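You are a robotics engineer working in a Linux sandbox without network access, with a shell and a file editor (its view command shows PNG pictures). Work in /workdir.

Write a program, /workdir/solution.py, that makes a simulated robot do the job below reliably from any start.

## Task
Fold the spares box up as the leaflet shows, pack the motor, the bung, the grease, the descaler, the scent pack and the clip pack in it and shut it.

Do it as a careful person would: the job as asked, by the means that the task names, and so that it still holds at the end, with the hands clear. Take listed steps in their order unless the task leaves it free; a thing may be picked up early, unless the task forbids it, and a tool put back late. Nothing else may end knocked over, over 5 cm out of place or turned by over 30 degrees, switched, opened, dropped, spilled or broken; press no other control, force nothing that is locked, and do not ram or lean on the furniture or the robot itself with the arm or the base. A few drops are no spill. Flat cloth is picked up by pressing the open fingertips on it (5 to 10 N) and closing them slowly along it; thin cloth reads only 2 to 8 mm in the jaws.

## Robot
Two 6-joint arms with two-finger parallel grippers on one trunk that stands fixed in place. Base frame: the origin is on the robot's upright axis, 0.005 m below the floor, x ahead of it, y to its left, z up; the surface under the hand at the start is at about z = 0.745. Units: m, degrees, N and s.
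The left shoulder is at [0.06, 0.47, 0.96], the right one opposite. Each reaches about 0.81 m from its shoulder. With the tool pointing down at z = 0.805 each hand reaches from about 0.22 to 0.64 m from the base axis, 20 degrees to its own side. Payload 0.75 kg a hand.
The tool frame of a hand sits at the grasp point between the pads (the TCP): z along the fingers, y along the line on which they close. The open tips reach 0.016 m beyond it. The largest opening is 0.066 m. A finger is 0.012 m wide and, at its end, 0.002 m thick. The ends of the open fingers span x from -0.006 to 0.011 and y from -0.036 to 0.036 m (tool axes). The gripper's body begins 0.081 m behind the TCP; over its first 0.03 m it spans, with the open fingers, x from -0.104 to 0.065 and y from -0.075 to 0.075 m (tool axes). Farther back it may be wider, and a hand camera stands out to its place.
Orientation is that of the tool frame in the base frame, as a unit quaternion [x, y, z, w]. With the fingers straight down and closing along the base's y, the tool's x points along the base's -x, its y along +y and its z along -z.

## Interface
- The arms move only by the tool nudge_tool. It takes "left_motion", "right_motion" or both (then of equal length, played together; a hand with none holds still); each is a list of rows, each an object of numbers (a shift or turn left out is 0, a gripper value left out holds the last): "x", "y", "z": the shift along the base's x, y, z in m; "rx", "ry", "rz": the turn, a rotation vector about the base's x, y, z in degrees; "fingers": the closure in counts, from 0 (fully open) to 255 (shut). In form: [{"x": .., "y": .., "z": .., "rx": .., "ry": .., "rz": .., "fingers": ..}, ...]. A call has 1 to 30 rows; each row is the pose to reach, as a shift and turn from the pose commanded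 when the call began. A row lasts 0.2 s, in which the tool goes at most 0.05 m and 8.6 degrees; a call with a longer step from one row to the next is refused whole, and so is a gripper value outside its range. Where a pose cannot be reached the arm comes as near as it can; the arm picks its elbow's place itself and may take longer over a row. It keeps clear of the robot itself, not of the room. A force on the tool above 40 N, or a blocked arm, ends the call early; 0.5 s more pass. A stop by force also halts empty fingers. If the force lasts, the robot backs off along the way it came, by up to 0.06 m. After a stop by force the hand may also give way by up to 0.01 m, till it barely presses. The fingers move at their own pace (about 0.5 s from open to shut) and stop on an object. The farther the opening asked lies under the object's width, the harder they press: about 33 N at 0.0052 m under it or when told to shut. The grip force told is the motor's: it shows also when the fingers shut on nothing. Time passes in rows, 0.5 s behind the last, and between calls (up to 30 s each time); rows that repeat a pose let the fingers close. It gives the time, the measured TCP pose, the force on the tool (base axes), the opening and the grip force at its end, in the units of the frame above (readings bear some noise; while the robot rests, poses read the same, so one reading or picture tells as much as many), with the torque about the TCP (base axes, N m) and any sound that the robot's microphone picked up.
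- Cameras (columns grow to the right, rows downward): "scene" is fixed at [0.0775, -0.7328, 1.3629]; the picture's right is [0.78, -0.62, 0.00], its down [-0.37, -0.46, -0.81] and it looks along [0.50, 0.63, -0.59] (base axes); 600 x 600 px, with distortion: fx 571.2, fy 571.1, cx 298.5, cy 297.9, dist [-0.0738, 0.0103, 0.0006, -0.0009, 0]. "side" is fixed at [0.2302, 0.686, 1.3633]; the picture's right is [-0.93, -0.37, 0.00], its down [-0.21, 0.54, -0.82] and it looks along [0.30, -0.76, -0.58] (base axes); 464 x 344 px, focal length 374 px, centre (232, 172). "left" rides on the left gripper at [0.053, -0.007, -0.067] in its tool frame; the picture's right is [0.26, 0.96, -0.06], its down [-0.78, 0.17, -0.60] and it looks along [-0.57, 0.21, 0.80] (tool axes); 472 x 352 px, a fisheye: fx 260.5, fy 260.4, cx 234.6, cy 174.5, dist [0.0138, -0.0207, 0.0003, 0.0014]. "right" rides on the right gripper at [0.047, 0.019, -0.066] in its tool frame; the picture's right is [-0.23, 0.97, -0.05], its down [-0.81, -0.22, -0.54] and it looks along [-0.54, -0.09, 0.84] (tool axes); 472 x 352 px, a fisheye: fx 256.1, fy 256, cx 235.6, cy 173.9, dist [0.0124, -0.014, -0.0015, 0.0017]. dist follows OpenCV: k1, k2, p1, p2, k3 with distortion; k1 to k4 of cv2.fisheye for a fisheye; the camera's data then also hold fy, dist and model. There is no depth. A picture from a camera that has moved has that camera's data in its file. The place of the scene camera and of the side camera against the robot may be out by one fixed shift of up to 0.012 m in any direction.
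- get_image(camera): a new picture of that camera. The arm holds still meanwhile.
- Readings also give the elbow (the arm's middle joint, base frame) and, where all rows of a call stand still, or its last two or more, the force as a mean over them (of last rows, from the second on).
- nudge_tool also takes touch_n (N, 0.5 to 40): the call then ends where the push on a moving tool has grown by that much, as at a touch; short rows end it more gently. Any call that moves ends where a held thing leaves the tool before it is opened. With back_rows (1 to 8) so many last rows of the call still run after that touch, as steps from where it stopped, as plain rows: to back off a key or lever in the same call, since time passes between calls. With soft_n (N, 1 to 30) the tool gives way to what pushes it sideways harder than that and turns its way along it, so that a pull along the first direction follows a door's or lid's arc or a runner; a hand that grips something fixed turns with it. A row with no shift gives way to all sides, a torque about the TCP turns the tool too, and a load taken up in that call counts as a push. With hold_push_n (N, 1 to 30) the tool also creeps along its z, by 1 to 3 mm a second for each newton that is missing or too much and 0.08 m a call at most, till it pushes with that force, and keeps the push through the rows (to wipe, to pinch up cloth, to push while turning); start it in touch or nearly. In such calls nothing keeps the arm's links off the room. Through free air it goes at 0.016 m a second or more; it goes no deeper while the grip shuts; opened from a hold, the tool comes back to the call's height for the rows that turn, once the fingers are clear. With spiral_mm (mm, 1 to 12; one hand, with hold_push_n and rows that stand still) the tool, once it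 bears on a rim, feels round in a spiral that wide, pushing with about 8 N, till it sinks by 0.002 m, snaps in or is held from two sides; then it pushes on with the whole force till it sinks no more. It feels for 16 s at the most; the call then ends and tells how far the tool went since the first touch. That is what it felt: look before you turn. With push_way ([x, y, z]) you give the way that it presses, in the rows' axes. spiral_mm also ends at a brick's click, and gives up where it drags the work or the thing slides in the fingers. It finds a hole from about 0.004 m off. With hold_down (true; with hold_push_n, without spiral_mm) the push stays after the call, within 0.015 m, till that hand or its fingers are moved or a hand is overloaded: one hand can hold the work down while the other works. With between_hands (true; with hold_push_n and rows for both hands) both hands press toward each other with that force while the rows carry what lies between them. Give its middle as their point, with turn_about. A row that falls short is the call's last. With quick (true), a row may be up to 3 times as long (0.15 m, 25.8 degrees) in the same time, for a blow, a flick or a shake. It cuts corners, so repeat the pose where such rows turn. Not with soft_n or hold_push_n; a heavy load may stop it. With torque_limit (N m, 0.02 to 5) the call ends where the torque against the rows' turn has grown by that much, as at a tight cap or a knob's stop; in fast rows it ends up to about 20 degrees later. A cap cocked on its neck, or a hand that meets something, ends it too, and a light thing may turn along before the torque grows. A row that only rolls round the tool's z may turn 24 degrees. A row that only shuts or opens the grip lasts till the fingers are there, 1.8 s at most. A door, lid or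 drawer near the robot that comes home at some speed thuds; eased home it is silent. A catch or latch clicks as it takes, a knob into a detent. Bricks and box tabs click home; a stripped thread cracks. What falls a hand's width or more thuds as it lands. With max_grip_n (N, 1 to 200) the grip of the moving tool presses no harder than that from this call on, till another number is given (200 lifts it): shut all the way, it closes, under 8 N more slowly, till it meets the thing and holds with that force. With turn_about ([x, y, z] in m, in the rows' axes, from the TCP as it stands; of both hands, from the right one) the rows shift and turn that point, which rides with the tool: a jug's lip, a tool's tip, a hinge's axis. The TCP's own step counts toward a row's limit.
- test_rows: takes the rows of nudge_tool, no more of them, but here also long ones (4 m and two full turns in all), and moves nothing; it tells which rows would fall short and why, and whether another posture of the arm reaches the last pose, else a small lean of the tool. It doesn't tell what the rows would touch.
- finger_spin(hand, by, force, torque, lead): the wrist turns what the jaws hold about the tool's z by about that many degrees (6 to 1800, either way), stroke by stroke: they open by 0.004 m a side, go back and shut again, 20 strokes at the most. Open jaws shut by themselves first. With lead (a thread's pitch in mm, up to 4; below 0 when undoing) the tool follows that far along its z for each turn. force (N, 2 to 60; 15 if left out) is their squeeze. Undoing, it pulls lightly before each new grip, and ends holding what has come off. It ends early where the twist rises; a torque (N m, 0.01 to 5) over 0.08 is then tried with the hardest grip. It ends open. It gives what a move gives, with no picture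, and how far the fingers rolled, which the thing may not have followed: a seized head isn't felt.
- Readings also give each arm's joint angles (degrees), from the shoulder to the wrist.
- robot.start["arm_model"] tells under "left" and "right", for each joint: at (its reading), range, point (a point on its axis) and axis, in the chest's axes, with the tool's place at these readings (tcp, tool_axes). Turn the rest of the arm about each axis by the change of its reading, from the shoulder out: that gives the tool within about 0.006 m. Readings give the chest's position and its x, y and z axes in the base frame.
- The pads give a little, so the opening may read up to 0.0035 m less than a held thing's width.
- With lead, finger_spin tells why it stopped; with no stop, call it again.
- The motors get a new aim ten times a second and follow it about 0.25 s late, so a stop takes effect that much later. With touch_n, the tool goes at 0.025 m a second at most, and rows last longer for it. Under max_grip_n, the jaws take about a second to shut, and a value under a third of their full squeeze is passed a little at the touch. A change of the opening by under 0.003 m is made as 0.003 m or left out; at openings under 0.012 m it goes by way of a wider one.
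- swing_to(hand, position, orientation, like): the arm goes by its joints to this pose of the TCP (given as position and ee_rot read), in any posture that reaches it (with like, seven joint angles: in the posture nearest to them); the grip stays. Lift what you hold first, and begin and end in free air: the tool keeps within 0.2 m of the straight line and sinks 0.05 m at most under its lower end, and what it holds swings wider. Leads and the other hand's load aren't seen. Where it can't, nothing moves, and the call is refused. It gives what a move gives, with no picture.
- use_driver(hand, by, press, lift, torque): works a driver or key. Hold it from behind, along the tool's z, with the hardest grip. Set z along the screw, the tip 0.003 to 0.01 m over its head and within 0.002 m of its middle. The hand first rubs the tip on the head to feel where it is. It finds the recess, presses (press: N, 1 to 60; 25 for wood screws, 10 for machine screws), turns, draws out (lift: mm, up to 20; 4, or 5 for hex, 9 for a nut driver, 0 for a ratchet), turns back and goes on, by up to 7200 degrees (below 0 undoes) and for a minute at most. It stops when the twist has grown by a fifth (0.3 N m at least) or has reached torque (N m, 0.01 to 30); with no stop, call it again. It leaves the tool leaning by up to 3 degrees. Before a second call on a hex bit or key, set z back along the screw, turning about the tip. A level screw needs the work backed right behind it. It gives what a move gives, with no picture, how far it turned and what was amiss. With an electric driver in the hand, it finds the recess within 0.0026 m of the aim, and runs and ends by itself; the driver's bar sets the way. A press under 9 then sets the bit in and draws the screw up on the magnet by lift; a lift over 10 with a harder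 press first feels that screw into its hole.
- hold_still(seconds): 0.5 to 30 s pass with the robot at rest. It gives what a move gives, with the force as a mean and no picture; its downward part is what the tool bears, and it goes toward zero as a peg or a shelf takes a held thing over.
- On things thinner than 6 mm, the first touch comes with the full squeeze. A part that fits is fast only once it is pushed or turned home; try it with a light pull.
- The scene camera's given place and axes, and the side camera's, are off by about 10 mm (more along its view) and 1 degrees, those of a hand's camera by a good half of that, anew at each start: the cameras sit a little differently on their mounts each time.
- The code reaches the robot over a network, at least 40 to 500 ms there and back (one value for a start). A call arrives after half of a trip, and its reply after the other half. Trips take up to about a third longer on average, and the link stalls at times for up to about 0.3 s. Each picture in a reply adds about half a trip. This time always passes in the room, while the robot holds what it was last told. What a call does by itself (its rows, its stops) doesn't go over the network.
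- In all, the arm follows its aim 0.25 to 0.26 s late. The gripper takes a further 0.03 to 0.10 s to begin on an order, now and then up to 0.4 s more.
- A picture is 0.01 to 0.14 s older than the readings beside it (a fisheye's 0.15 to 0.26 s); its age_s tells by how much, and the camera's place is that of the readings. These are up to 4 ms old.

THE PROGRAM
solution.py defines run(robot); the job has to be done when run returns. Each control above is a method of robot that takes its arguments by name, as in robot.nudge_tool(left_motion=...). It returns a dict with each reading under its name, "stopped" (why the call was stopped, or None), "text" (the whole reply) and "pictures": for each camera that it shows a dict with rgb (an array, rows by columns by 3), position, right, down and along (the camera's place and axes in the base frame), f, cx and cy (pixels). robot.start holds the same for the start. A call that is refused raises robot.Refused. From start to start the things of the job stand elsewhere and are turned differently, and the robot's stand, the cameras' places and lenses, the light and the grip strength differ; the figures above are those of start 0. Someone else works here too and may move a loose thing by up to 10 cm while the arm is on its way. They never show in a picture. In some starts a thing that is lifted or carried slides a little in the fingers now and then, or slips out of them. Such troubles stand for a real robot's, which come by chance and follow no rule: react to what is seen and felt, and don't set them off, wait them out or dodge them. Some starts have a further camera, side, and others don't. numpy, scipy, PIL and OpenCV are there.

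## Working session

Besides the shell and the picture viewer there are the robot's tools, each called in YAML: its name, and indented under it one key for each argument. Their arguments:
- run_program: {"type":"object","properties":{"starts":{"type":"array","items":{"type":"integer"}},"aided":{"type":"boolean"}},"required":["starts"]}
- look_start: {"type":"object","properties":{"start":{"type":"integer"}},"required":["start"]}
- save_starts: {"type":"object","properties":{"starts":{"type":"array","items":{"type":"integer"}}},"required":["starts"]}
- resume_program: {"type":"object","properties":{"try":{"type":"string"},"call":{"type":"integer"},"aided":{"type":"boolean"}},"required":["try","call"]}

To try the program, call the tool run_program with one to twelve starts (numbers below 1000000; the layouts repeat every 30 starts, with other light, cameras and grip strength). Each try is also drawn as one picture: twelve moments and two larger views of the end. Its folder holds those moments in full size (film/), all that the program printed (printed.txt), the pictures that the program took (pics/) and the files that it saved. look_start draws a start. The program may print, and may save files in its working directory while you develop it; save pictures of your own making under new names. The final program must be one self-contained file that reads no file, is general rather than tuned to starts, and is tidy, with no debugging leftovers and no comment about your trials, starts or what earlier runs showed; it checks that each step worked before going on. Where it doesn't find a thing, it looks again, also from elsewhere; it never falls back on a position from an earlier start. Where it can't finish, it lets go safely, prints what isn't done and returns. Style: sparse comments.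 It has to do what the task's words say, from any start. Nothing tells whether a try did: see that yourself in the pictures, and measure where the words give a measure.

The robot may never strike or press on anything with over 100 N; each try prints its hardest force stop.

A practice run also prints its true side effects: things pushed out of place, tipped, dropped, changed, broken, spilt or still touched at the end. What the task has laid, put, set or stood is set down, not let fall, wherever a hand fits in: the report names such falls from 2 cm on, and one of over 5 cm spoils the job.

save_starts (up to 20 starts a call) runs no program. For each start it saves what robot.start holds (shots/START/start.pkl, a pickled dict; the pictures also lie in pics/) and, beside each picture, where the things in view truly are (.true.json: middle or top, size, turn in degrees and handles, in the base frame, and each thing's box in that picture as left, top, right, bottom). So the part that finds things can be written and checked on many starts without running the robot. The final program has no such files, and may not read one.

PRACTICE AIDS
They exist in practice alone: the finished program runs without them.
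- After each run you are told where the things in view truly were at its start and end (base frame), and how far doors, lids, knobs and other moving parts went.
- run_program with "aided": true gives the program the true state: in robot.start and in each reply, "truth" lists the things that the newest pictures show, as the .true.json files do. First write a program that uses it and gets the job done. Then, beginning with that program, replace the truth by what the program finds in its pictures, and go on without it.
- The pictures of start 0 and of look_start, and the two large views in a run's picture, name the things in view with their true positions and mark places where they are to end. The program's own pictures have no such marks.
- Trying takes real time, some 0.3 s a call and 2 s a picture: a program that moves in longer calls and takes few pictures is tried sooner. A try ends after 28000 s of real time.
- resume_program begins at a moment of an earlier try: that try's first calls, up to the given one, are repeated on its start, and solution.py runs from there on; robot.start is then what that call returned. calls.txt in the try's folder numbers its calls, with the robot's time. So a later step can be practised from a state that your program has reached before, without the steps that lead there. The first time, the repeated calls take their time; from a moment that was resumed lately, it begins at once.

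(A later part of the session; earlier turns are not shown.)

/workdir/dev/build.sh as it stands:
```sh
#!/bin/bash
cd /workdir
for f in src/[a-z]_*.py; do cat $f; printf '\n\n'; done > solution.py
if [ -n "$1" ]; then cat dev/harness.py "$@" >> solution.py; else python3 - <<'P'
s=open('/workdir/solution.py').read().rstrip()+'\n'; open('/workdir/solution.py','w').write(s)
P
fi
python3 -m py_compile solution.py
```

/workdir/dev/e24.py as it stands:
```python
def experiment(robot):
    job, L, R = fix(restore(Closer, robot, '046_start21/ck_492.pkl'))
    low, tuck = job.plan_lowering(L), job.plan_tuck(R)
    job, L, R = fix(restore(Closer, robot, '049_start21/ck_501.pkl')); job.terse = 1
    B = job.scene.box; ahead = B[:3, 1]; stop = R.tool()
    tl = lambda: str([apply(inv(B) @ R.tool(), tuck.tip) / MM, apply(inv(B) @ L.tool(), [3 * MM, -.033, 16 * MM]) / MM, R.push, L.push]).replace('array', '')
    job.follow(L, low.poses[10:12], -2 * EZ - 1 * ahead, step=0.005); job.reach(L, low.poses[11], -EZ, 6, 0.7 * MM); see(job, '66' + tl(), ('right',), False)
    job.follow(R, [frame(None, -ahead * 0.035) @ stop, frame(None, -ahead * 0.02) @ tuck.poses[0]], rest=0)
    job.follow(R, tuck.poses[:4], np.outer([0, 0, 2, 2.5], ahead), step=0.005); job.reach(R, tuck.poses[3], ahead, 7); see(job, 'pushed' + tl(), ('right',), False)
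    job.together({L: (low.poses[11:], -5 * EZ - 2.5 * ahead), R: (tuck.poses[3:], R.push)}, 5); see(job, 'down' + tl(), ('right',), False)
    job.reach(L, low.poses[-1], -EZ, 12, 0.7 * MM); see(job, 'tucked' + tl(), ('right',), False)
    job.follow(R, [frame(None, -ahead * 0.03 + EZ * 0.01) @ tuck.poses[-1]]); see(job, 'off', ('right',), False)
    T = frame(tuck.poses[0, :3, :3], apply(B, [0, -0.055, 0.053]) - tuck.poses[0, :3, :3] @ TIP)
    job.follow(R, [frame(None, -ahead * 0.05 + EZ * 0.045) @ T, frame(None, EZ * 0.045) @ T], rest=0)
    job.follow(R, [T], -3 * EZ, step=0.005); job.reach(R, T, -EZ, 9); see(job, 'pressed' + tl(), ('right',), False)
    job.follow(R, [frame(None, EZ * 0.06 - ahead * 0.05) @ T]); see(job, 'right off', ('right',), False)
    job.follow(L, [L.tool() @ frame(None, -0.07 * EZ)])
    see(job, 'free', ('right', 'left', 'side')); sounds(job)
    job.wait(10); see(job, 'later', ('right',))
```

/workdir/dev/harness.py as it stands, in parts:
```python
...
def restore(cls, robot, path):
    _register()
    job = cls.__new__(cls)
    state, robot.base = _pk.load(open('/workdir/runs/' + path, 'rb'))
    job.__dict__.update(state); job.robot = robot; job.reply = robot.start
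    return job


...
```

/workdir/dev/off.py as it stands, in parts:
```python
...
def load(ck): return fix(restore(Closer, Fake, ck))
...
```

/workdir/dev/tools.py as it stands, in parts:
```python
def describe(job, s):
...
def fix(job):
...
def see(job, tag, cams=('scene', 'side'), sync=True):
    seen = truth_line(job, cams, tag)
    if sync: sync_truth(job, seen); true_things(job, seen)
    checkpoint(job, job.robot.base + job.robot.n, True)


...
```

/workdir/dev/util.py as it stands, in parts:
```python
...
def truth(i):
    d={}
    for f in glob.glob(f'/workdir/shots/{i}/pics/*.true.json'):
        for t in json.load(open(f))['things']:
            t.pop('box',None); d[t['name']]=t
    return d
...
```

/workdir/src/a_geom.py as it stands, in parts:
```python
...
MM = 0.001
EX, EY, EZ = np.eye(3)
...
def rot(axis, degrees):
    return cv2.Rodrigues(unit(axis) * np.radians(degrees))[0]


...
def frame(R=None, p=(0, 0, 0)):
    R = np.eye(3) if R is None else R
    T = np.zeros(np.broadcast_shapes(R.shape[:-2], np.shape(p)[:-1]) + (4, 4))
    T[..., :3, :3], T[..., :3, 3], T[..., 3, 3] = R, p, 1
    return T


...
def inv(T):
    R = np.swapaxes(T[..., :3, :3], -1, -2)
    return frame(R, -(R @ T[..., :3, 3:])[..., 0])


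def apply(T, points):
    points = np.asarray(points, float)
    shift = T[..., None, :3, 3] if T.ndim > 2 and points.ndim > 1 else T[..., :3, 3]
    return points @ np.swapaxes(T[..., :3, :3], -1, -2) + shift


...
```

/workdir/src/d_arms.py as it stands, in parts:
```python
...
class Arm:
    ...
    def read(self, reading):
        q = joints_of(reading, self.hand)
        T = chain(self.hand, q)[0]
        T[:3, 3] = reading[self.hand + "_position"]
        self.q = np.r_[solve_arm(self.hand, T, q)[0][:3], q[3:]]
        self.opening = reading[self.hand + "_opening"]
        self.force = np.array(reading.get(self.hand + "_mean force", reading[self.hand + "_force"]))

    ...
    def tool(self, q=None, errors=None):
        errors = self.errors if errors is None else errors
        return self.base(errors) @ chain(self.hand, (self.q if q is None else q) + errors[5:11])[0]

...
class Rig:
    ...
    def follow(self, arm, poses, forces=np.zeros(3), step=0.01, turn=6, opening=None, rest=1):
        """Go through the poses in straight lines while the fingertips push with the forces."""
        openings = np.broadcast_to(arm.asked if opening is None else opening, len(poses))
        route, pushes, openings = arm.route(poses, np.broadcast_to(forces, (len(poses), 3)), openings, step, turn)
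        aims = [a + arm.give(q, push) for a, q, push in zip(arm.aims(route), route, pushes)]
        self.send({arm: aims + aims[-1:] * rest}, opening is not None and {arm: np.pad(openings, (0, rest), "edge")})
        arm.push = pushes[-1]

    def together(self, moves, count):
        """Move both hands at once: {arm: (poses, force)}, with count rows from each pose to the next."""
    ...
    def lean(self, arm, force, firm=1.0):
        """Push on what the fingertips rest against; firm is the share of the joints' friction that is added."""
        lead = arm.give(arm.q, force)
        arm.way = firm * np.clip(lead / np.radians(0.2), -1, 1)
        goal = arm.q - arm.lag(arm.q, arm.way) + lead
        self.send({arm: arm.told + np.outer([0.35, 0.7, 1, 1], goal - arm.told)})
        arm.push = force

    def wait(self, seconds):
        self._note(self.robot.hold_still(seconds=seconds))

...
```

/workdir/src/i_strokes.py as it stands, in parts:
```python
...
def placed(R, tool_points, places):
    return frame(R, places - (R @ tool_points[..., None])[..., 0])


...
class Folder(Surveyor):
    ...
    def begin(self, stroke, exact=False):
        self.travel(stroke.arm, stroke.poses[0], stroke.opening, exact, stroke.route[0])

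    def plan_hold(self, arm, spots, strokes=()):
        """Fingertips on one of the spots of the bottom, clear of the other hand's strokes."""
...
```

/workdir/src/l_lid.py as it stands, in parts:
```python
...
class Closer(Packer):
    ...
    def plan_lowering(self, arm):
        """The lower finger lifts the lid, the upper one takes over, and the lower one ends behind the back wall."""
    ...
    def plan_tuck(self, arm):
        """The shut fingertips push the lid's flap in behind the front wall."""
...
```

```bash
cd /workdir && cat > /tmp/t.py <<'E'
exec(open('/workdir/dev/off.py').read())
job,L,R=load('046_start21/ck_492.pkl')
low,tuck=describe(job,job.plan_lowering(L)),describe(job,job.plan_tuck(R))
job,L,R=load('049_start21/ck_501.pkl')
B=job.scene.box
print((inv(B)@R.tool()).round(3)); print((inv(B)@tuck.poses[0]).round(3)); print(np.degrees(R.q))
print((inv(B)@L.tool()).round(3)); print((inv(B)@low.poses[9]).round(3))
E
python3 /tmp/t.py; cat dev/util.py; grep plan runs/049_start21/printed.txt
```

```text
   plan left hold az -108 tilt 34 roll -105 open 66 score -0.30 [-0.  56.3 43.6] [-37.  42.  83. -39.  54.  -2.] [0. 0.]
   plan right hold az 65 tilt 55 roll -105 open 0 score -0.20 [  0.  -68.1  58.7] [ 44.  32. 116. -37. -27. -81.] [0. 0.]
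[[-1.  -0.  -0.2  0. ]
 [-0.1  0.6  0.8 -0.1]
 [ 0.1  0.8 -0.6  0. ]
 [ 0.   0.   0.   1. ]]
[[ 0.9 -0.   0.3 -0. ]
 [-0.3 -0.6  0.7 -0.1]
 [ 0.2 -0.8 -0.6  0.1]
 [ 0.   0.   0.   1. ]]
[ 31.4  41.9  98.4  79.7  48.1 -31.8]
[[-1.  -0.  -0.2  0. ]
 [ 0.1  0.7 -0.7  0.1]
 [ 0.1 -0.7 -0.7  0.1]
 [ 0.   0.   0.   1. ]]
[[-1.  -0.  -0.2  0. ]
 [ 0.1  0.7 -0.7  0.1]
 [ 0.1 -0.7 -0.7  0.1]
 [ 0.   0.   0.   1. ]]
import sys,json,glob,pickle,os
sys.path.insert(0,'/workdir/src')
for _f in sorted(glob.glob('/workdir/src/[a-z]_*.py')):
    exec(compile(open(_f).read(),_f,'exec'))
np.set_printoptions(precision=3,suppress=True,linewidth=200)
def truth(i):
    d={}
    for f in glob.glob(f'/workdir/shots/{i}/pics/*.true.json'):
        for t in json.load(open(f))['things']:
            t.pop('box',None); d[t['name']]=t
    return d
def start(i): return pickle.load(open(f'/workdir/shots/{i}/start.pkl','rb'))
def true_box(d):
    b=d['spares box']
    return frame(rot(EZ,b['yaw']),b['centre'])
def loadpic(path):
    d=json.load(open(path[:-4]+'.json')); d['rgb']=cv2.imread(path)[...,::-1]
    return Picture(d)
def tile(ims,n):
    ims=list(ims)
    while len(ims)%n: ims.append(ims[0]*0)
    return np.vstack([np.hstack(ims[i:i+n]) for i in range(0,len(ims),n)])
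def save(name,rgb): cv2.imwrite('/workdir/tmp/'+name+'.png',np.ascontiguousarray(rgb[...,::-1]) if rgb.ndim==3 else rgb)
   plan left hold az -107 tilt 37 roll -103 open 66 score -0.30 [-0.  57.4 46.4] [-36.  42.  85. -44.  54.   3.] [0. 0.]
   plan right hold az 103 tilt 53 roll 98 open 0 score -0.21 [  0.  -68.9  57.7] [ 33.  40.  96.  77.  48. -26.] [0. 0.]
```

```bash
cd /workdir && python3 - <<'E'
s=open('dev/e24.py').read()
s=s.replace("    tl = lambda","    tuck.poses = placed(stop[:3, :3], np.array([3, 0, 16]) * MM, apply(tuck.poses, tuck.tip)); tuck.tip = np.array([3, 0, 16]) * MM\n    tl = lambda").replace(", 0.7 * MM)",")")
open('dev/e24.py','w').write(s)
E
dev/build.sh dev/tools.py dev/roll.py dev/e24.py
```

```text
(no output)
```

resume_program:
  try: "049_start21"
  call: 501
  aided: true

```text
start 21: the program ran to its end; ended at 1378 s after 30 calls; force stops 0; side effects: none; picture: runs/051_start21/film.png
truly, at the start (base frame, m): spares box middle [0.398, 0.012, 0.747], turned -2.0 degrees; motor middle [0.555, 0.48, 0.76], turned 17.0 degrees; spares box inside top [0.398, 0.013, 0.748], turned -2.0 degrees; bung middle [0.4, 0.423, 0.756], turned 64.0 degrees; grease middle [0.532, -0.232, 0.756], turned 166.0 degrees; descaler middle [0.581, 0.314, 0.757], turned 69.0 degrees; scent pack middle [0.711, -0.208, 0.758], turned 161.0 degrees; clip pack middle [0.424, -0.312, 0.754], turned -153.0 degrees; spares box wall top middle [0.392, -0.124, 0.747], turned to -0.0 degrees (shut 90.0, open 0.0); spares box front wall middle [0.393, -0.096, 0.747], turned to -0.0 degrees (shut 90.0, open 0.0); spares box left front ear middle [0.277, -0.091, 0.747], turned to -0.0 degrees (shut 90.0, open 0.0); spares box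 inner wall middle [0.391, -0.153, 0.747], turned to -0.0 degrees (shut 90.0, open 0.0); spares box left side middle [0.28, 0.016, 0.747], turned to -0.0 degrees (shut 90.0, open 0.0); spares box left back ear middle [0.285, 0.123, 0.747], turned to 0.0 degrees (shut 90.0, open 0.0); spares box left lid wing middle [0.299, 0.228, 0.747], turned to 0.0 degrees (shut 90.0, open 0.0); spares box right front ear middle [0.51, -0.1, 0.747], turned to -0.0 degrees (shut 90.0, open 0.0)
truly, at the end (base frame, m): spares box wall top middle [0.407, -0.065, 0.798], turned to 88.4 degrees (shut 90.0, open 0.0); spares box back wall middle [0.411, 0.096, 0.772], turned to 87.3 degrees (shut 90.0, open 0.0); spares box lid flap middle [0.407, -0.057, 0.784], turned to 89.4 degrees (shut 90.0, open 0.0); spares box front wall middle [0.407, -0.068, 0.772], turned to 89.4 degrees (shut 90.0, open 0.0); spares box inner wall middle [0.407, -0.061, 0.773], turned to 90.8 degrees (shut 90.0, open 0.0); spares box lid middle [0.409, 0.021, 0.802], turned to 89.8 degrees (shut 90.0, open 0.0); spares box left back ear middle [0.348, 0.094, 0.773], turned to 89.4 degrees (shut 90.0, open 0.0); spares box right lid wing middle [0.495, 0.014, 0.782], turned to 91.8 degrees (shut 90.0, open 0.0); spares box right side middle [0.501, 0.011, 0.772], turned to 89.4 degrees (shut 90.0, open 0.0); spares box left lid wing middle [0.324, 0.019, 0.782], turned to 94.8 degrees (shut 90.0, open 0.0); spares box left side middle [0.317, 0.016, 0.772], turned to 89.5 degrees (shut 90.0, open 0.0); box leaflet middle [0.782, 0.076, 0.878], turned -92.0 degrees
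truly, parts that move: spares box wall top turns from 90 (shut) to 0 (open) degrees: -0 at the start, -0 to 88.4 on the way, 88.4 at the end; spares box front wall turns from 90 (shut) to 0 (open) degrees: -0 at the start, -0 to 89.5 on the way, 89.4 at the end; spares box left front ear turns from 90 (shut) to 0 (open) degrees: -0 at the start, -0 to -0 on the way, -0 at the end; spares box inner wall turns from 90 (shut) to 0 (open) degrees: -0 at the start, -0 to 90.8 on the way, 90.8 at the end; spares box left side turns from 90 (shut) to 0 (open) degrees: -0 at the start, -0 to 89.5 on the way, 89.5 at the end; spares box left back ear turns from 90 (shut) to 0 (open) degrees: 0 at the start, 0 to 91.3 on the way, 89.4 at the end; spares box left lid wing turns from 90 (shut) to 0 (open) degrees: 0 at the start, 0 to 94.8 on the way, 94.8 at the end; spares box right front ear turns from 90 (shut) to 0 (open) degrees: -0 at the start, -0 to -0 on the way, -0 at the end
66[([ -5.6, -85.5,  35. ]), ([ 2.3, 39. , 73.9]), ([0., 0., 0.]), ([-0. , -1. , -1.1])] #504 box (([-0.4,5.6,1.4]),1,0) Bwall=90 lid=64 Lflap=69
pushed[([  1.1, -61.2,  89.3]), ([ 1.2, 38.2, 73.6]), ([-0. , -0.4,  0. ]), ([-0. , -1. , -1.1])] #510 box (([-0.4,5.6,1.4]),1,0) Bwall=90 LLwing=95 lid=64 Lflap=114 RLwing=92
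down[([  2.7, -72.3,  55.7]), ([-0.6, 32. , 60.4]), ([-0. , -0.4,  0. ]), ([-0.1, -2.5, -5. ])] #512 box (([-1.4,4.6,1.4]),1,0) Bwall=90 LLwing=95 lid=82 Lflap=104 RLwing=92
tucked[([  2.7, -72.2,  55.6]), ([-2. , 29.8, 61.2]), ([-0. , -0.4,  0. ]), ([-0.1, -2.5, -3.8])] #514 box (([-1.4,4.6,1.4]),1,0) Bwall=90 LLwing=95 lid=81 Lflap=104 RLwing=92
off #516 box (([-1.4,4.6,1.4]),1,0) Bwall=90 LLwing=95 lid=82 Lflap=96 RLwing=92
pressed[([ -0.7, -52.4,  52.7]), ([-6.6, 26.5, 59.7]), ([0., 0., 2.]), ([-0.1, -2.5, -3.8])] #523 box (([-1.4,4.6,1.4]),1,0) Bwall=90 LLwing=95 lid=92 Lflap=88 RLwing=92
right off #525 box (([-1.4,4.6,1.4]),1,0) Bwall=90 LLwing=95 lid=92 Lflap=88 RLwing=92
free #529 box (([-1.4,3.6,1.4]),1,0) Bwall=87 LLwing=95 lid=90 Lflap=89 RLwing=92
[]
later #531 box (([-0.4,5.6,1.4]),1,0) Bwall=87 LLwing=95 lid=90 Lflap=89 RLwing=92
real time 76
```

View /workdir/runs/051_start21/film.png

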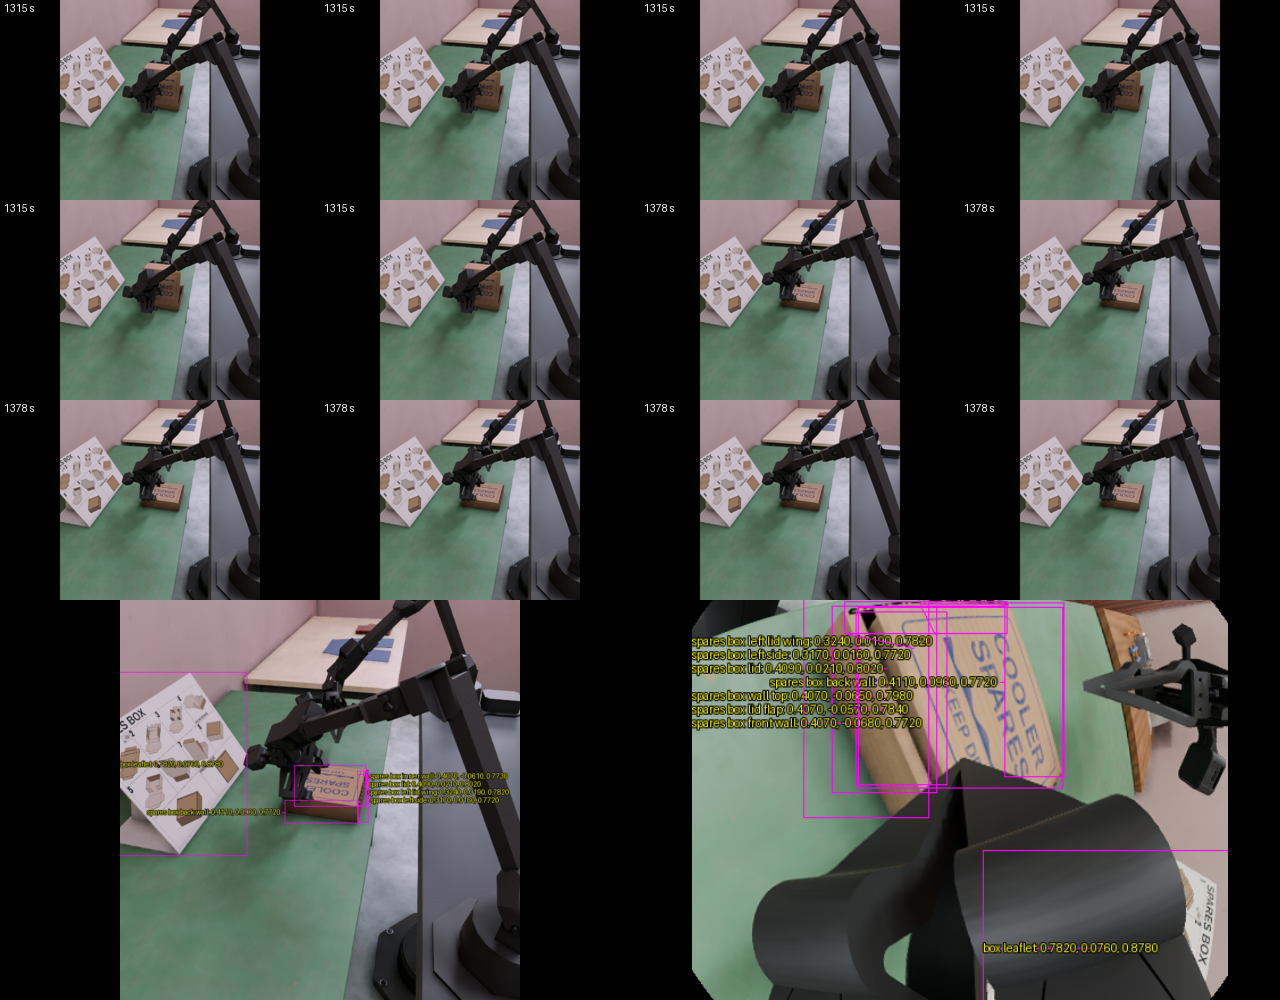

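```bash
cd /workdir && cat dev/top2.py; cat > /tmp/t.py <<'E'
exec(open('/workdir/dev/util.py').read())
for i in range(30):
    d=truth(i); b=d['spares box']; l=d.get('box leaflet')
    print(i,np.round(b['centre'],3),round(b['yaw']),'| leaflet',l and (np.round(l['centre'],2),round(l['yaw']),np.round(l['size'],3),l.get('tilt')))
print(set(k for i in range(30) for k in truth(i) if not k.startswith('spares')))
E
python3 /tmp/t.py
```

```text
exec(open('/workdir/dev/util.py').read())
ims=[]
for i in map(int,sys.argv[1:]):
    d=truth(i); s=start(i); B=true_box(d); c=0.0035
    xs=np.arange(0.95,0.1,-c); ys=np.arange(0.65,-0.65,-c)
    Y,X=np.meshgrid(ys,xs); g=np.stack([X,Y,X*0+B[2,3]],-1); two=[]
    for cam in ('scene','side'):
        p=Picture(s['pictures'][cam]); two.append(sample(p.rgb,p.project(g)).copy())
    gr=[(t[...,1].astype(int)-t[...,0]>15) for t in two]
    im=np.where(((two[0].max(2)<45)|(gr[1]&~gr[0]&(X>0.55)&(two[0].min(2)>90)))[...,None],two[1],two[0]).copy()
    px=lambda P:np.round(np.stack([(0.65-P[...,1])/c,(0.95-P[...,0])/c],-1)).astype(np.int32)
    for x in (0.2,0.4,0.6,0.8): cv2.line(im,(0,int((0.95-x)/c)),(12,int((0.95-x)/c)),(255,255,0),1)
    for n,pn in PANELS.items(): cv2.polylines(im,[px(apply(frame(None,[0.4,0,0]),np.insert(pn[3],2,0,1)))],True,(255,255,0),1)
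    for k in ('motor','bung','grease','descaler','scent pack','clip pack'): cv2.circle(im,tuple(px(np.array(d[k]['centre'])).tolist()),8,(255,0,255),1)
    cv2.putText(im,str(i),(4,14),0,.5,(255,255,255),2); ims.append(im)
save('a',tile(ims,4))
0 [ 0.449 -0.099  0.746] -7 | leaflet None
1 [ 0.377 -0.1    0.738] 35 | leaflet None
2 [ 0.472 -0.07   0.748] -2 | leaflet None
3 [ 0.446 -0.017  0.746] 3 | leaflet None
4 [0.48  0.002 0.743] 6 | leaflet None
5 [ 0.441 -0.019  0.737] 23 | leaflet None
6 [ 0.436 -0.074  0.741] -16 | leaflet None
7 [0.439 0.125 0.738] -160 | leaflet None
8 [ 0.452 -0.018  0.749] -17 | leaflet None
9 [0.418 0.032 0.743] 30 | leaflet None
10 [0.438 0.024 0.749] 5 | leaflet None
11 [0.45  0.072 0.732] -29 | leaflet None
12 [0.384 0.04  0.751] 50 | leaflet None
13 [0.449 0.057 0.739] -17 | leaflet None
14 [ 0.401 -0.017  0.736] -6 | leaflet None
15 [0.409 0.004 0.735] -25 | leaflet None
16 [0.354 0.079 0.734] -12 | leaflet None
17 [0.458 0.097 0.738] 38 | leaflet None
18 [ 0.441 -0.017  0.741] 20 | leaflet None
19 [ 0.371 -0.072  0.743] -9 | leaflet None
20 [ 0.4   -0.055  0.744] 14 | leaflet None
21 [0.398 0.012 0.747] -2 | leaflet None
22 [ 0.471 -0.054  0.748] 5 | leaflet None
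23 [ 0.337 -0.086  0.734] 7 | leaflet None
24 [ 0.437 -0.119  0.742] -10 | leaflet None
25 [0.455 0.069 0.738] 52 | leaflet None
26 [ 0.471 -0.003  0.744] 11 | leaflet None
27 [0.446 0.    0.743] -19 | leaflet None
28 [ 0.456 -0.031  0.746] 24 | leaflet None
29 [0.388 0.036 0.744] 10 | leaflet None
{'scent pack', 'descaler', 'grease', 'motor', 'clip pack', 'bung'}
```

```bash
cd /workdir && sed -e 's/c=0.0035/c=0.005/' -e 's/tile(ims,4)/tile(ims,6)/' -e 's/,8,(255,0,255)/,7,(255,0,255)/' dev/top2.py > dev/top3.py && python3 dev/top3.py $(seq 0 29)
```

```text
(no output)
```

View /workdir/tmp/a.png

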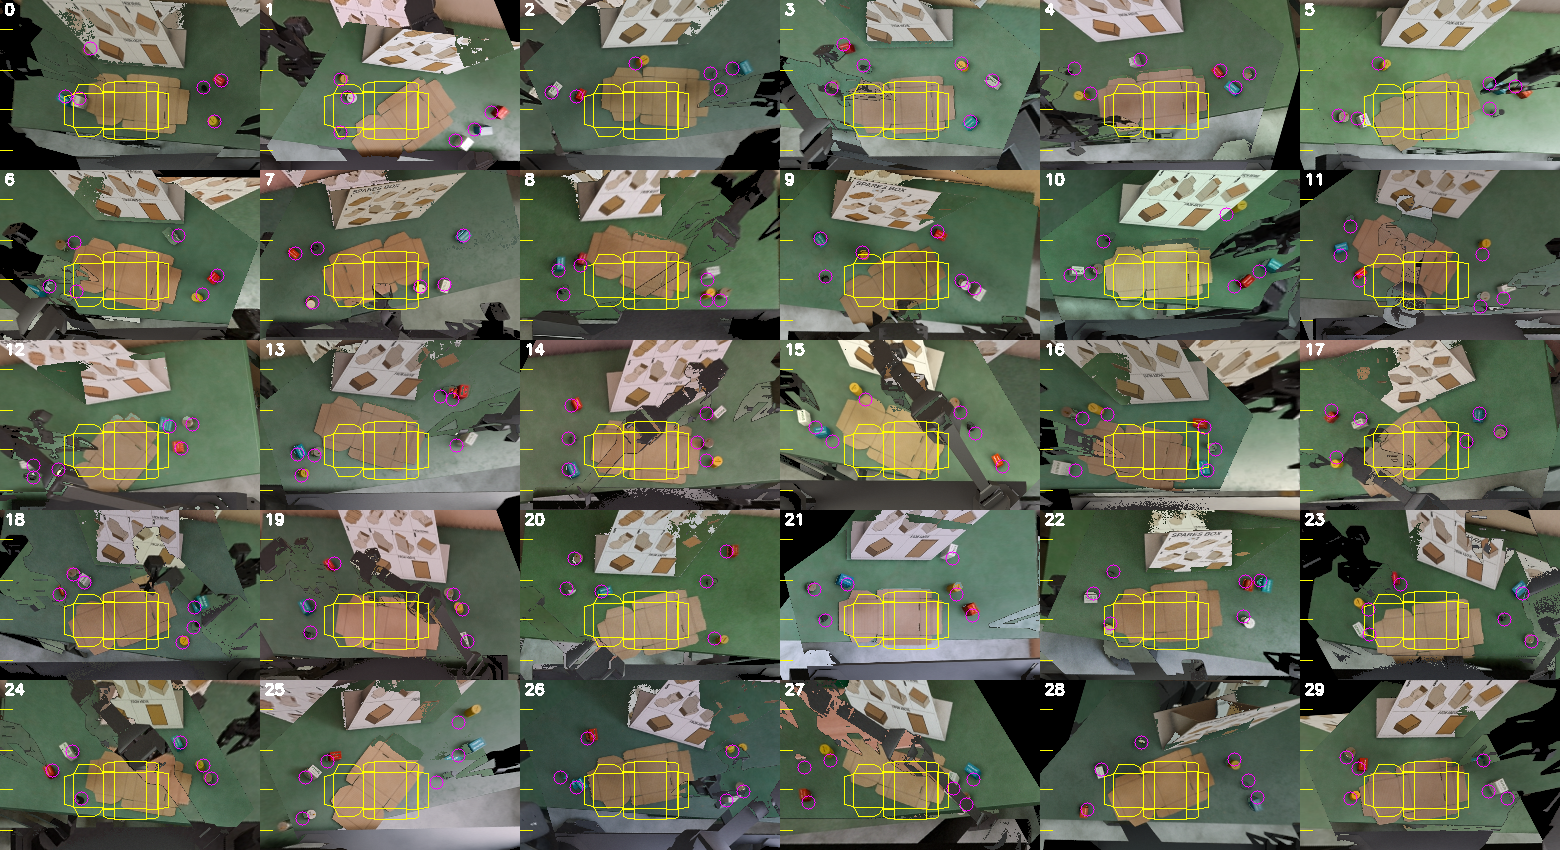

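```bash
cd /workdir && for f in e11 e12 e13 e14 e15 e16 e17 e20 e22; do echo "#### $f"; cat dev/$f.py; done; ls runs | tr '\n' ' '; du -sh runs
```

```text
#### e11
def experiment(robot):
    job, L, R = fix(restore(Folder, robot, '007_start21/ck_cal.pkl'))
    group = lambda s: [('side', s), ('front ear', s), ('back ear', s)]
    plans = [job.plan_wedge(R, ('front ear', s), 55) for s in (1, -1)]
    job.hold(describe(job, job.plan_hold(L, [(0, 0), (0, 20), (0, 45)], plans)), 24)
    for s in (1, -1):
        ear = ('front ear', s)
        st = describe(job, job.plan_pry(R, ear, ear, [-s * 115], 33, job.standing(L)))
        job.pry(st, 4)
        show(job, 'pried')
        st = describe(job, job.plan_wedge(R, ear, 55, job.standing(L)))
        job.wedge(st)
        show(job, 'wedged')
#### e12
def experiment(robot):
    job, L, R = fix(restore(Folder, robot, '020_start21/ck_98.pkl'))
    group = lambda s: [('side', s), ('front ear', s), ('back ear', s)]
    pinch = lambda s, avoid=None: job.plan_pinch(R, ('side', s), group(s), [(42, s * 80)], [80, 88, 98, 110, 122], MAX_OPENING, avoid)
    plans = [pinch(s) for s in (1, -1)]
    job.hold(describe(job, job.plan_hold(L, [(0, 0), (0, 20), (0, 45), (0, 68)], plans)), 20)
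    for s in (-1, 1):
        st = describe(job, job.plan_sweep(R, ('side', s), group(s), [(44, s * 30), (44, s * 60)], 92, job.standing(L)))
        job.sweep(st); job.ease_off(st)
        st = describe(job, pinch(s, job.standing(L)))
        H = job.scene.crease(('side', s)); way = lambda a: H[:3, :3] @ turned(2, np.radians(a))
        out = frame(None, -way(80)[:, 1] * 0.003)
        job.travel(R, out @ st.poses[0], MAX_OPENING, near=st.route[0])
        job.follow(R, out @ st.poses[1:2])
        job.follow(R, st.poses[1:2], opening=0, step=0.002, rest=3)
        show(job, 'pinched %.1f' % (R.opening / MM), ('right',))
        F = moment(('side', s)) / 0.03
        job.follow(R, st.poses[3:], np.outer([0, 0, 0.4, 0.8], way(122)[:, 1] * F), turn=4)
        show(job, 'turned', ('right',))
        end = frame(None, (way(142) - way(122))[:, 0] * 0.028 + way(122)[:, 1] * 0.005) @ st.poses[-1]
        job.follow(R, [end], way(140)[:, 1] * F, opening=0.014, step=0.004)
        show(job, 'bent', ('right',))
        if s > 0: job.wait(30)
        job.follow(R, st.poses[-2:2:-1], opening=0.03)
        job.follow(R, [st.poses[3] @ frame(None, -0.04 * EZ)])
        show(job, 'free')
    for s, a in ((1, 130), (-1, 155)):
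        n = ('front ear', s)
        st = describe(job, job.plan_sweep(R, n, [n], [(40, -s * 128), (32, -s * 128)], a, job.standing(L)))
        job.sweep(st)
        show(job, 'bent', ('right',))
        job.ease_off(st)
        show(job, 'free')
#### e13
def experiment(robot):
    log=_pk.load(open('/workdir/runs/021_start21/log.pkl','rb'))
    def p(r): print(r['time_s'], r['left_position'], r['left_force'], r['right_position'], r['right_force'], r['stopped'])
    for i in (8, 9, 10):
        p(robot.hold_still(seconds=5))
        p(robot.nudge_tool(**log[i][1]))
    for i in range(3):
        p(robot.nudge_tool(right_motion=[{}] * 8))
    p(robot.hold_still(seconds=1))
#### e14
def ear(job, arm, n, a):
    s = n[1] * (1 if 'back' in n[0] else -1)
    st = describe(job, job.plan_sweep(arm, n, [n], [(48, s * 108)], a, job.standing(job.other(arm))))
    job.sweep(st); job.ease_off(st)
    show(job, 'ear')


def experiment(robot):
    job, L, R = fix(restore(Folder, robot, '024_start21/ck_136.pkl'))
    for s in (1, -1): ear(job, R, ('front ear', s), 140)
    job.travel(R, frame(aim(-EZ, -EX), [0.38, -0.2, 0.9]))
    plans = [job.plan_sweep(L, ('back ear', s), [('back ear', s)], [(48, s * 108)], 145) for s in (1, -1)]
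    job.let_go(); job.travel(L, frame(aim(-EZ, -EX), [0.38, 0.25, 0.9]))
    job.hold(describe(job, job.plan_hold(R, [(0, -30), (0, -50), (0, -70)], plans)), 15)
    for s in (1, -1): ear(job, L, ('back ear', s), 145)
    job.let_go(); job.travel(R, frame(aim(-EZ, -EX), [0.38, -0.2, 0.9]))
    job.scene.angles['front'] = 46; rl = describe(job, plan_roll(job, R)); job.scene.angles['front'] = 0
    p = describe(job, job.plan_pinch(L, ('side', -1), [('side', -1)], [(40, 0), (40, 20)], [82], 0.04, rl.balls))
    job.begin(p); job.follow(L, p.poses[1:2]); job.fingers(L, 0)
    H = job.scene.crease(('side', 1))
    job.follow(L, [hinge(H[:3, 3], H[:3, 2], -7.5) @ p.poses[1]], step=0.005)
    truth_line(job, ('side', 'right'), 'lifted')
    job.scene.angles['front'] = 9
    st = describe(job, job.plan_sweep(R, 'front', ['front', 'rim', 'inner'], [(90, 50)], 91, job.standing(L)))
    job.begin(st); job.follow(R, st.poses[1:3])
    job.follow(L, p.poses[1:2], -4 * EZ, step=0.005)
    job.follow(R, st.poses[3:], st.normals[3:] * 1.3, step=0.007)
    show(job, 'up')
    job.scene.angles['front'] = 91
    job.ease_off(st)
    show(job, 'free')
    roll(job, describe(job, plan_roll(job, R, 0, job.standing(L))))
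#### e15
def experiment(robot):
    job, L, R = fix(restore(Folder, robot, '026_start21/ck_183.pkl'))
    H = job.scene.crease(('side', -1))
    job.follow(L, [hinge(H[:3, 3], H[:3, 2], 11) @ L.tool()], -4 * EZ, step=0.003)
    show(job, 'upright')
    roll(job, describe(job, plan_roll(job, R, 10, job.standing(L))), (3, 5, 6, 7, 8, 9, 10))
#### e16
def experiment(robot):
    job, L, R = fix(restore(Folder, robot, '038_start21/ck_223.pkl'))
    st = describe(job, plan_flank(job, R, (0, 20), job.standing(L)))
    tell = lambda t: show(job, t + str(where(job, R, st.tip)) + str(R.force), ('right',))
    job.follow(L, [L.tool()], -8 * EZ)
    job.begin(st, exact=True)
    job.follow(R, st.poses[1:], step=0.005)
    way = -EZ + 0.15 * job.scene.box[:3, 1]
    for f in (6, 10, 14, 18, 22, 25):
        job.lean(R, f * way, 0.3); F = R.force
        if f > 15: job.lean(R, 12 * way, 0.3)
        tell('push %d %s' % (f, F))
    job.follow(R, [R.tool(), st.poses[0]])
    show(job, 'free')
    sounds(job)
#### e17
LID = ['back', 'lid', 'flap', ('wing', 1), ('wing', -1)]
def experiment(robot):
    job, L, R = fix(restore(Folder, robot, '039_start21/ck_248.pkl'))
    T = astride(job, 0, 90, 90, 34, 0)[0]
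    job.travel(R, frame(None, EZ * 0.05) @ T, 0.035, exact=True)
    job.follow(R, [T]); job.fingers(R, 0); job.follow(R, [T], -4 * EZ)
    job.follow(L, [L.tool()]); job.fingers(L, 0.03)
    job.follow(L, [L.tool() @ frame(None, -0.05 * EZ)])
    for s, a in ((1, 155), (-1, 168)):
        n = ('back ear', s)
        st = describe(job, job.plan_sweep(L, n, [n], [(48, s * 108), (48, s * 118)], a, job.standing(R)))
        job.sweep(st); show(job, 'bent', ('left',)); job.ease_off(st)
        show(job, 'ear', ('left',))
    T, H, B = R.tool(), job.scene.crease('front'), job.scene.box
    job.scene.angles['back'] = 7
    st = describe(job, job.plan_sweep(L, 'back', LID, [(225, 0)], 100, job.standing(R)))
    job.follow(R, [hinge(H[:3, 3], H[:3, 2], -6) @ T], turn=2)
    job.begin(st); job.follow(L, st.poses[1:3])
    job.follow(R, [T], -4 * EZ, turn=2)
    show(job, 'under', ('left',))
    for k in range(3, len(st.poses)):
        job.follow(L, st.poses[k:k + 1], st.normals[k] * 0.6, step=0.015)
        show(job, 'up %.0f' % st.angles[k], ('side', 'left'))
    job.follow(L, st.poses[-2:2:-1], step=0.02)
    show(job, 'rest', ('side', 'left'))
#### e20
def experiment(robot):
    job, L, R = fix(restore(Closer, robot, '042_start21/ck_304.pkl')); job.terse = 1
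    for t in sorted(job.scene.things, key=lambda t: t.size[2]):
        if t.cell: continue
        s = job.plan_packing(t)
        if not s or s.score < -1.6:
            s = describe(job, job.plan_staging(t)); job.carry(s); job.park(s.arm); see(job, 'staged'); s = job.plan_packing(t)
        describe(job, s); job.carry(s); t.cell = s.cell; job.park(s.arm)
    see(job, 'packed')
    for s in (1, -1):
        n = ('wing', s)
        job.turn(describe(job, job.plan_turn(L, n, [(28, -s * y) for y in (250, 230, 205)], 125)))
        see(job, 'turned', ('left',))
        job.crimp(describe(job, job.plan_crimp(L, n, [-s * 225, -s * 205, -s * 245], 166)))
        see(job, 'crimped', ('left',))
    job.turn(describe(job, job.plan_turn(L, 'flap', [(28, 0), (28, 20), (28, -20)], 135)))
    see(job, 'turned', ('left', 'side'))
#### e22
def experiment(robot):
    job, L, R = fix(restore(Closer, robot, '044_start21/ck_445.pkl')); job.terse = 1
    job.turn(describe(job, job.plan_turn(L, ('wing', -1), [(28, y) for y in (250, 230, 205)], 125)))
    see(job, 'turned', ('side',))
    job.turn(describe(job, job.plan_turn(L, 'flap', [(28, 0), (28, 20), (28, -20)], 135)))
    see(job, 'turned', ('side',))
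    for s in (1, -1):
        job.crimp(describe(job, job.plan_crimp(L, ('wing', s), [-s * 225, -s * 205])))
        see(job, 'crimped', ('left',))
    st = describe(job, job.plan_raise(L))
    job.begin(st); job.follow(L, st.poses[1:2]); job.fingers(L, 0); job.follow(L, st.poses[2:], step=0.015, rest=15)
    job.probe('raised')
    job.follow(L, st.poses[-2:2:-1], step=0.015); job.fingers(L, 0.024); job.follow(L, [frame(None, EZ * 0.05) @ st.poses[3]])
    see(job, 'rest', ('left', 'side'))
    closing(job, L, R)
003_start0 004_start0 004_start21 005_start0 006_start21 007_start21 008_start21 009_start21 010_start21 011_start21 012_start21 013_start21 014_start21 015_start21 016_start21 017_start21 018_start21 019_start21 020_start21 021_start21 022_start21 023_start21 024_start21 025_start21 026_start21 027_start21 028_start21 029_start21 030_start21 031_start21 032_start21 033_start21 034_start21 035_start21 036_start21 037_start21 038_start21 039_start21 040_start21 041_start21 042_start21 043_start21 044_start21 045_start21 046_start21 047_start21 048_start21 049_start21 050_start21 051_start21 338M	runs
```

```bash
cd /workdir && cat > dev/e25.py <<'E'
def experiment(robot):
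    job, L, R = fix(restore(Closer, robot, '007_start21/ck_cal.pkl')); job.terse = 1
    for F, d, yaw in ((6, (0.03, 0), 0), (12, (-0.03, -0.02), 10)):
        B = job.scene.box
        G = frame(None, [*d, 0]) @ B @ frame(rot(EZ, yaw)) @ inv(B)
        moves = {}
        for arm, spot in ((L, (0, 220)), (R, (0, -110))):
            st = describe(job, job.plan_hold(arm, [spot]))
            job.begin(st); job.follow(arm, st.poses[1:], step=0.006, rest=0); job.lean(arm, -EZ * F, 0.3)
            moves[arm] = [arm.tool(), G @ arm.tool()], -EZ * F
        job.together(moves, 10); job.wait(0.5)
        print([((arm.tool() - moves[arm][0][1])[:3, 3] / MM, arm.force) for arm in moves])
        job.scene.box = G @ B
        see(job, 'dragged %d' % F, ('side',))
        for arm in moves: job.follow(arm, [arm.tool(), frame(None, EZ * 0.02) @ arm.tool()])
E
dev/build.sh dev/tools.py dev/roll.py dev/e25.py
```

```text
(no output)
```

resume_program:
  try: "007_start21"
  call: 51
  aided: true

```text
start 21: the program ran to its end; ended at 198 s after 22 calls; force stops 0; side effects: none; picture: runs/052_start21/film.png
truly, at the start (base frame, m): spares box middle [0.398, 0.012, 0.747], turned -2.0 degrees; motor middle [0.555, 0.48, 0.76], turned 17.0 degrees; spares box inside top [0.398, 0.013, 0.748], turned -2.0 degrees; bung middle [0.4, 0.423, 0.756], turned 64.0 degrees; grease middle [0.532, -0.232, 0.756], turned 166.0 degrees; descaler middle [0.581, 0.314, 0.757], turned 69.0 degrees; scent pack middle [0.711, -0.208, 0.758], turned 161.0 degrees; clip pack middle [0.424, -0.312, 0.754], turned -153.0 degrees; spares box wall top middle [0.392, -0.124, 0.747], turned to -0.0 degrees (shut 90.0, open 0.0); spares box front wall middle [0.393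, -0.096, 0.747], turned to -0.0 degrees (shut 90.0, open 0.0); spares box left front ear middle [0.277, -0.091, 0.747], turned to -0.0 degrees (shut 90.0, open 0.0); spares box inner wall middle [0.391, -0.153, 0.747], turned to -0.0 degrees (shut 90.0, open 0.0); spares box left side middle [0.28, 0.016, 0.747], turned to -0.0 degrees (shut 90.0, open 0.0); spares box left back ear middle [0.285, 0.123, 0.747], turned to 0.0 degrees (shut 90.0, open 0.0); spares box left lid wing middle [0.299, 0.228, 0.747], turned to 0.0 degrees (shut 90.0, open 0.0); spares box right front ear middle [0.51, -0.1, 0.747], turned to -0.0 degrees (shut 90.0, open 0.0)
truly, at the end (base frame, m): spares box middle [0.397, 0.011, 0.747], turned -2.0 degrees; motor middle [0.555, 0.48, 0.76], turned 17.0 degrees; spares box inside top [0.397, 0.012, 0.748], turned -2.0 degrees; bung middle [0.4, 0.423, 0.756], turned 64.0 degrees; grease middle [0.532, -0.232, 0.756], turned 166.0 degrees; descaler middle [0.581, 0.314, 0.757], turned 69.0 degrees; scent pack middle [0.711, -0.208, 0.758], turned 161.0 degrees; clip pack middle [0.424, -0.312, 0.754], turned -153.0 degrees; spares box wall top middle [0.392, -0.126, 0.747], turned to 0.1 degrees (shut 90.0, open 0.0); spares box front wall middle [0.393, -0.097, 0.747], turned to -0.0 degrees (shut 90.0, open 0.0); spares box inner wall middle [0.391, -0.154, 0.747], turned to -0.0 degrees (shut 90.0, open 0.0); spares box left lid wing middle [0.299, 0.227, 0.747], turned to 0.0 degrees (shut 90.0, open 0.0); spares box lid middle [0.405, 0.22, 0.747], turned to 0.0 degrees (shut 90.0, open 0.0); spares box left back ear middle [0.284, 0.122, 0.747], turned to 0.0 degrees (shut 90.0, open 0.0); spares box left front ear middle [0.276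, -0.092, 0.747], turned to 0.0 degrees (shut 90.0, open 0.0); spares box back wall middle [0.401, 0.118, 0.747], turned to 0.0 degrees (shut 90.0, open 0.0)
truly, parts that move: spares box wall top turns from 90 (shut) to 0 (open) degrees: -0 at the start, -0 to 0.1 on the way, 0.1 at the end; spares box front wall turns from 90 (shut) to 0 (open) degrees: -0 at the start, -0 to -0 on the way, -0 at the end; spares box left front ear turns from 90 (shut) to 0 (open) degrees: -0 at the start, -0 to -0 on the way, 0 at the end; spares box inner wall turns from 90 (shut) to 0 (open) degrees: -0 at the start, -0 to -0 on the way, -0 at the end; spares box left side turns from 90 (shut) to 0 (open) degrees: -0 at the start, -0 to -0 on the way, -0 at the end; spares box left back ear turns from 90 (shut) to 0 (open) degrees: 0 at the start, 0 to 0 on the way, 0 at the end; spares box left lid wing turns from 90 (shut) to 0 (open) degrees: 0 at the start, 0 to 0 on the way, 0 at the end; spares box right front ear turns from 90 (shut) to 0 (open) degrees: -0 at the start, -0 to -0 on the way, 0 at the end
   plan left hold az -34 tilt 50 roll 30 open 0 score -1.15 [  1.6 217.8   6.3] [-35.  31. 137.   7. -37.  32.] [0. 0.]
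   plan right hold az 52 tilt 50 roll -30 open 0 score -1.15 [   0.9 -107.4    6.3] [ 48.  35. 123.  -3. -30. -27.] [0. 0.]
[(array([ 0.4, -0.5,  0.1]), array([-4.6,  1.6, 11.7])), (array([-0.4, -0.4,  0.1]), array([-3.4, -1.6, 10.1]))]
dragged 6 #60 box (([-30.4,6.2,1.4]),1,0) 
   plan left hold az -35 tilt 50 roll 30 open 0 score -1.15 [  1.6 217.8   6.3] [-35.  31. 137.   7. -37.  32.] [0. 0.]
   plan right hold az 52 tilt 50 roll -30 open 0 score -1.15 [   0.9 -107.4    6.3] [ 48.  35. 122.  -3. -30. -27.] [0. 0.]
[(array([-1.3, -1. ,  0.2]), array([ 4. , -2.6,  9.3])), (array([ 0.5, -2.5, -0.3]), array([3.7, 5.6, 5.4]))]
dragged 12 #71 box (([28.6,25.6,1.4]),-9,0) 
real time 48
```

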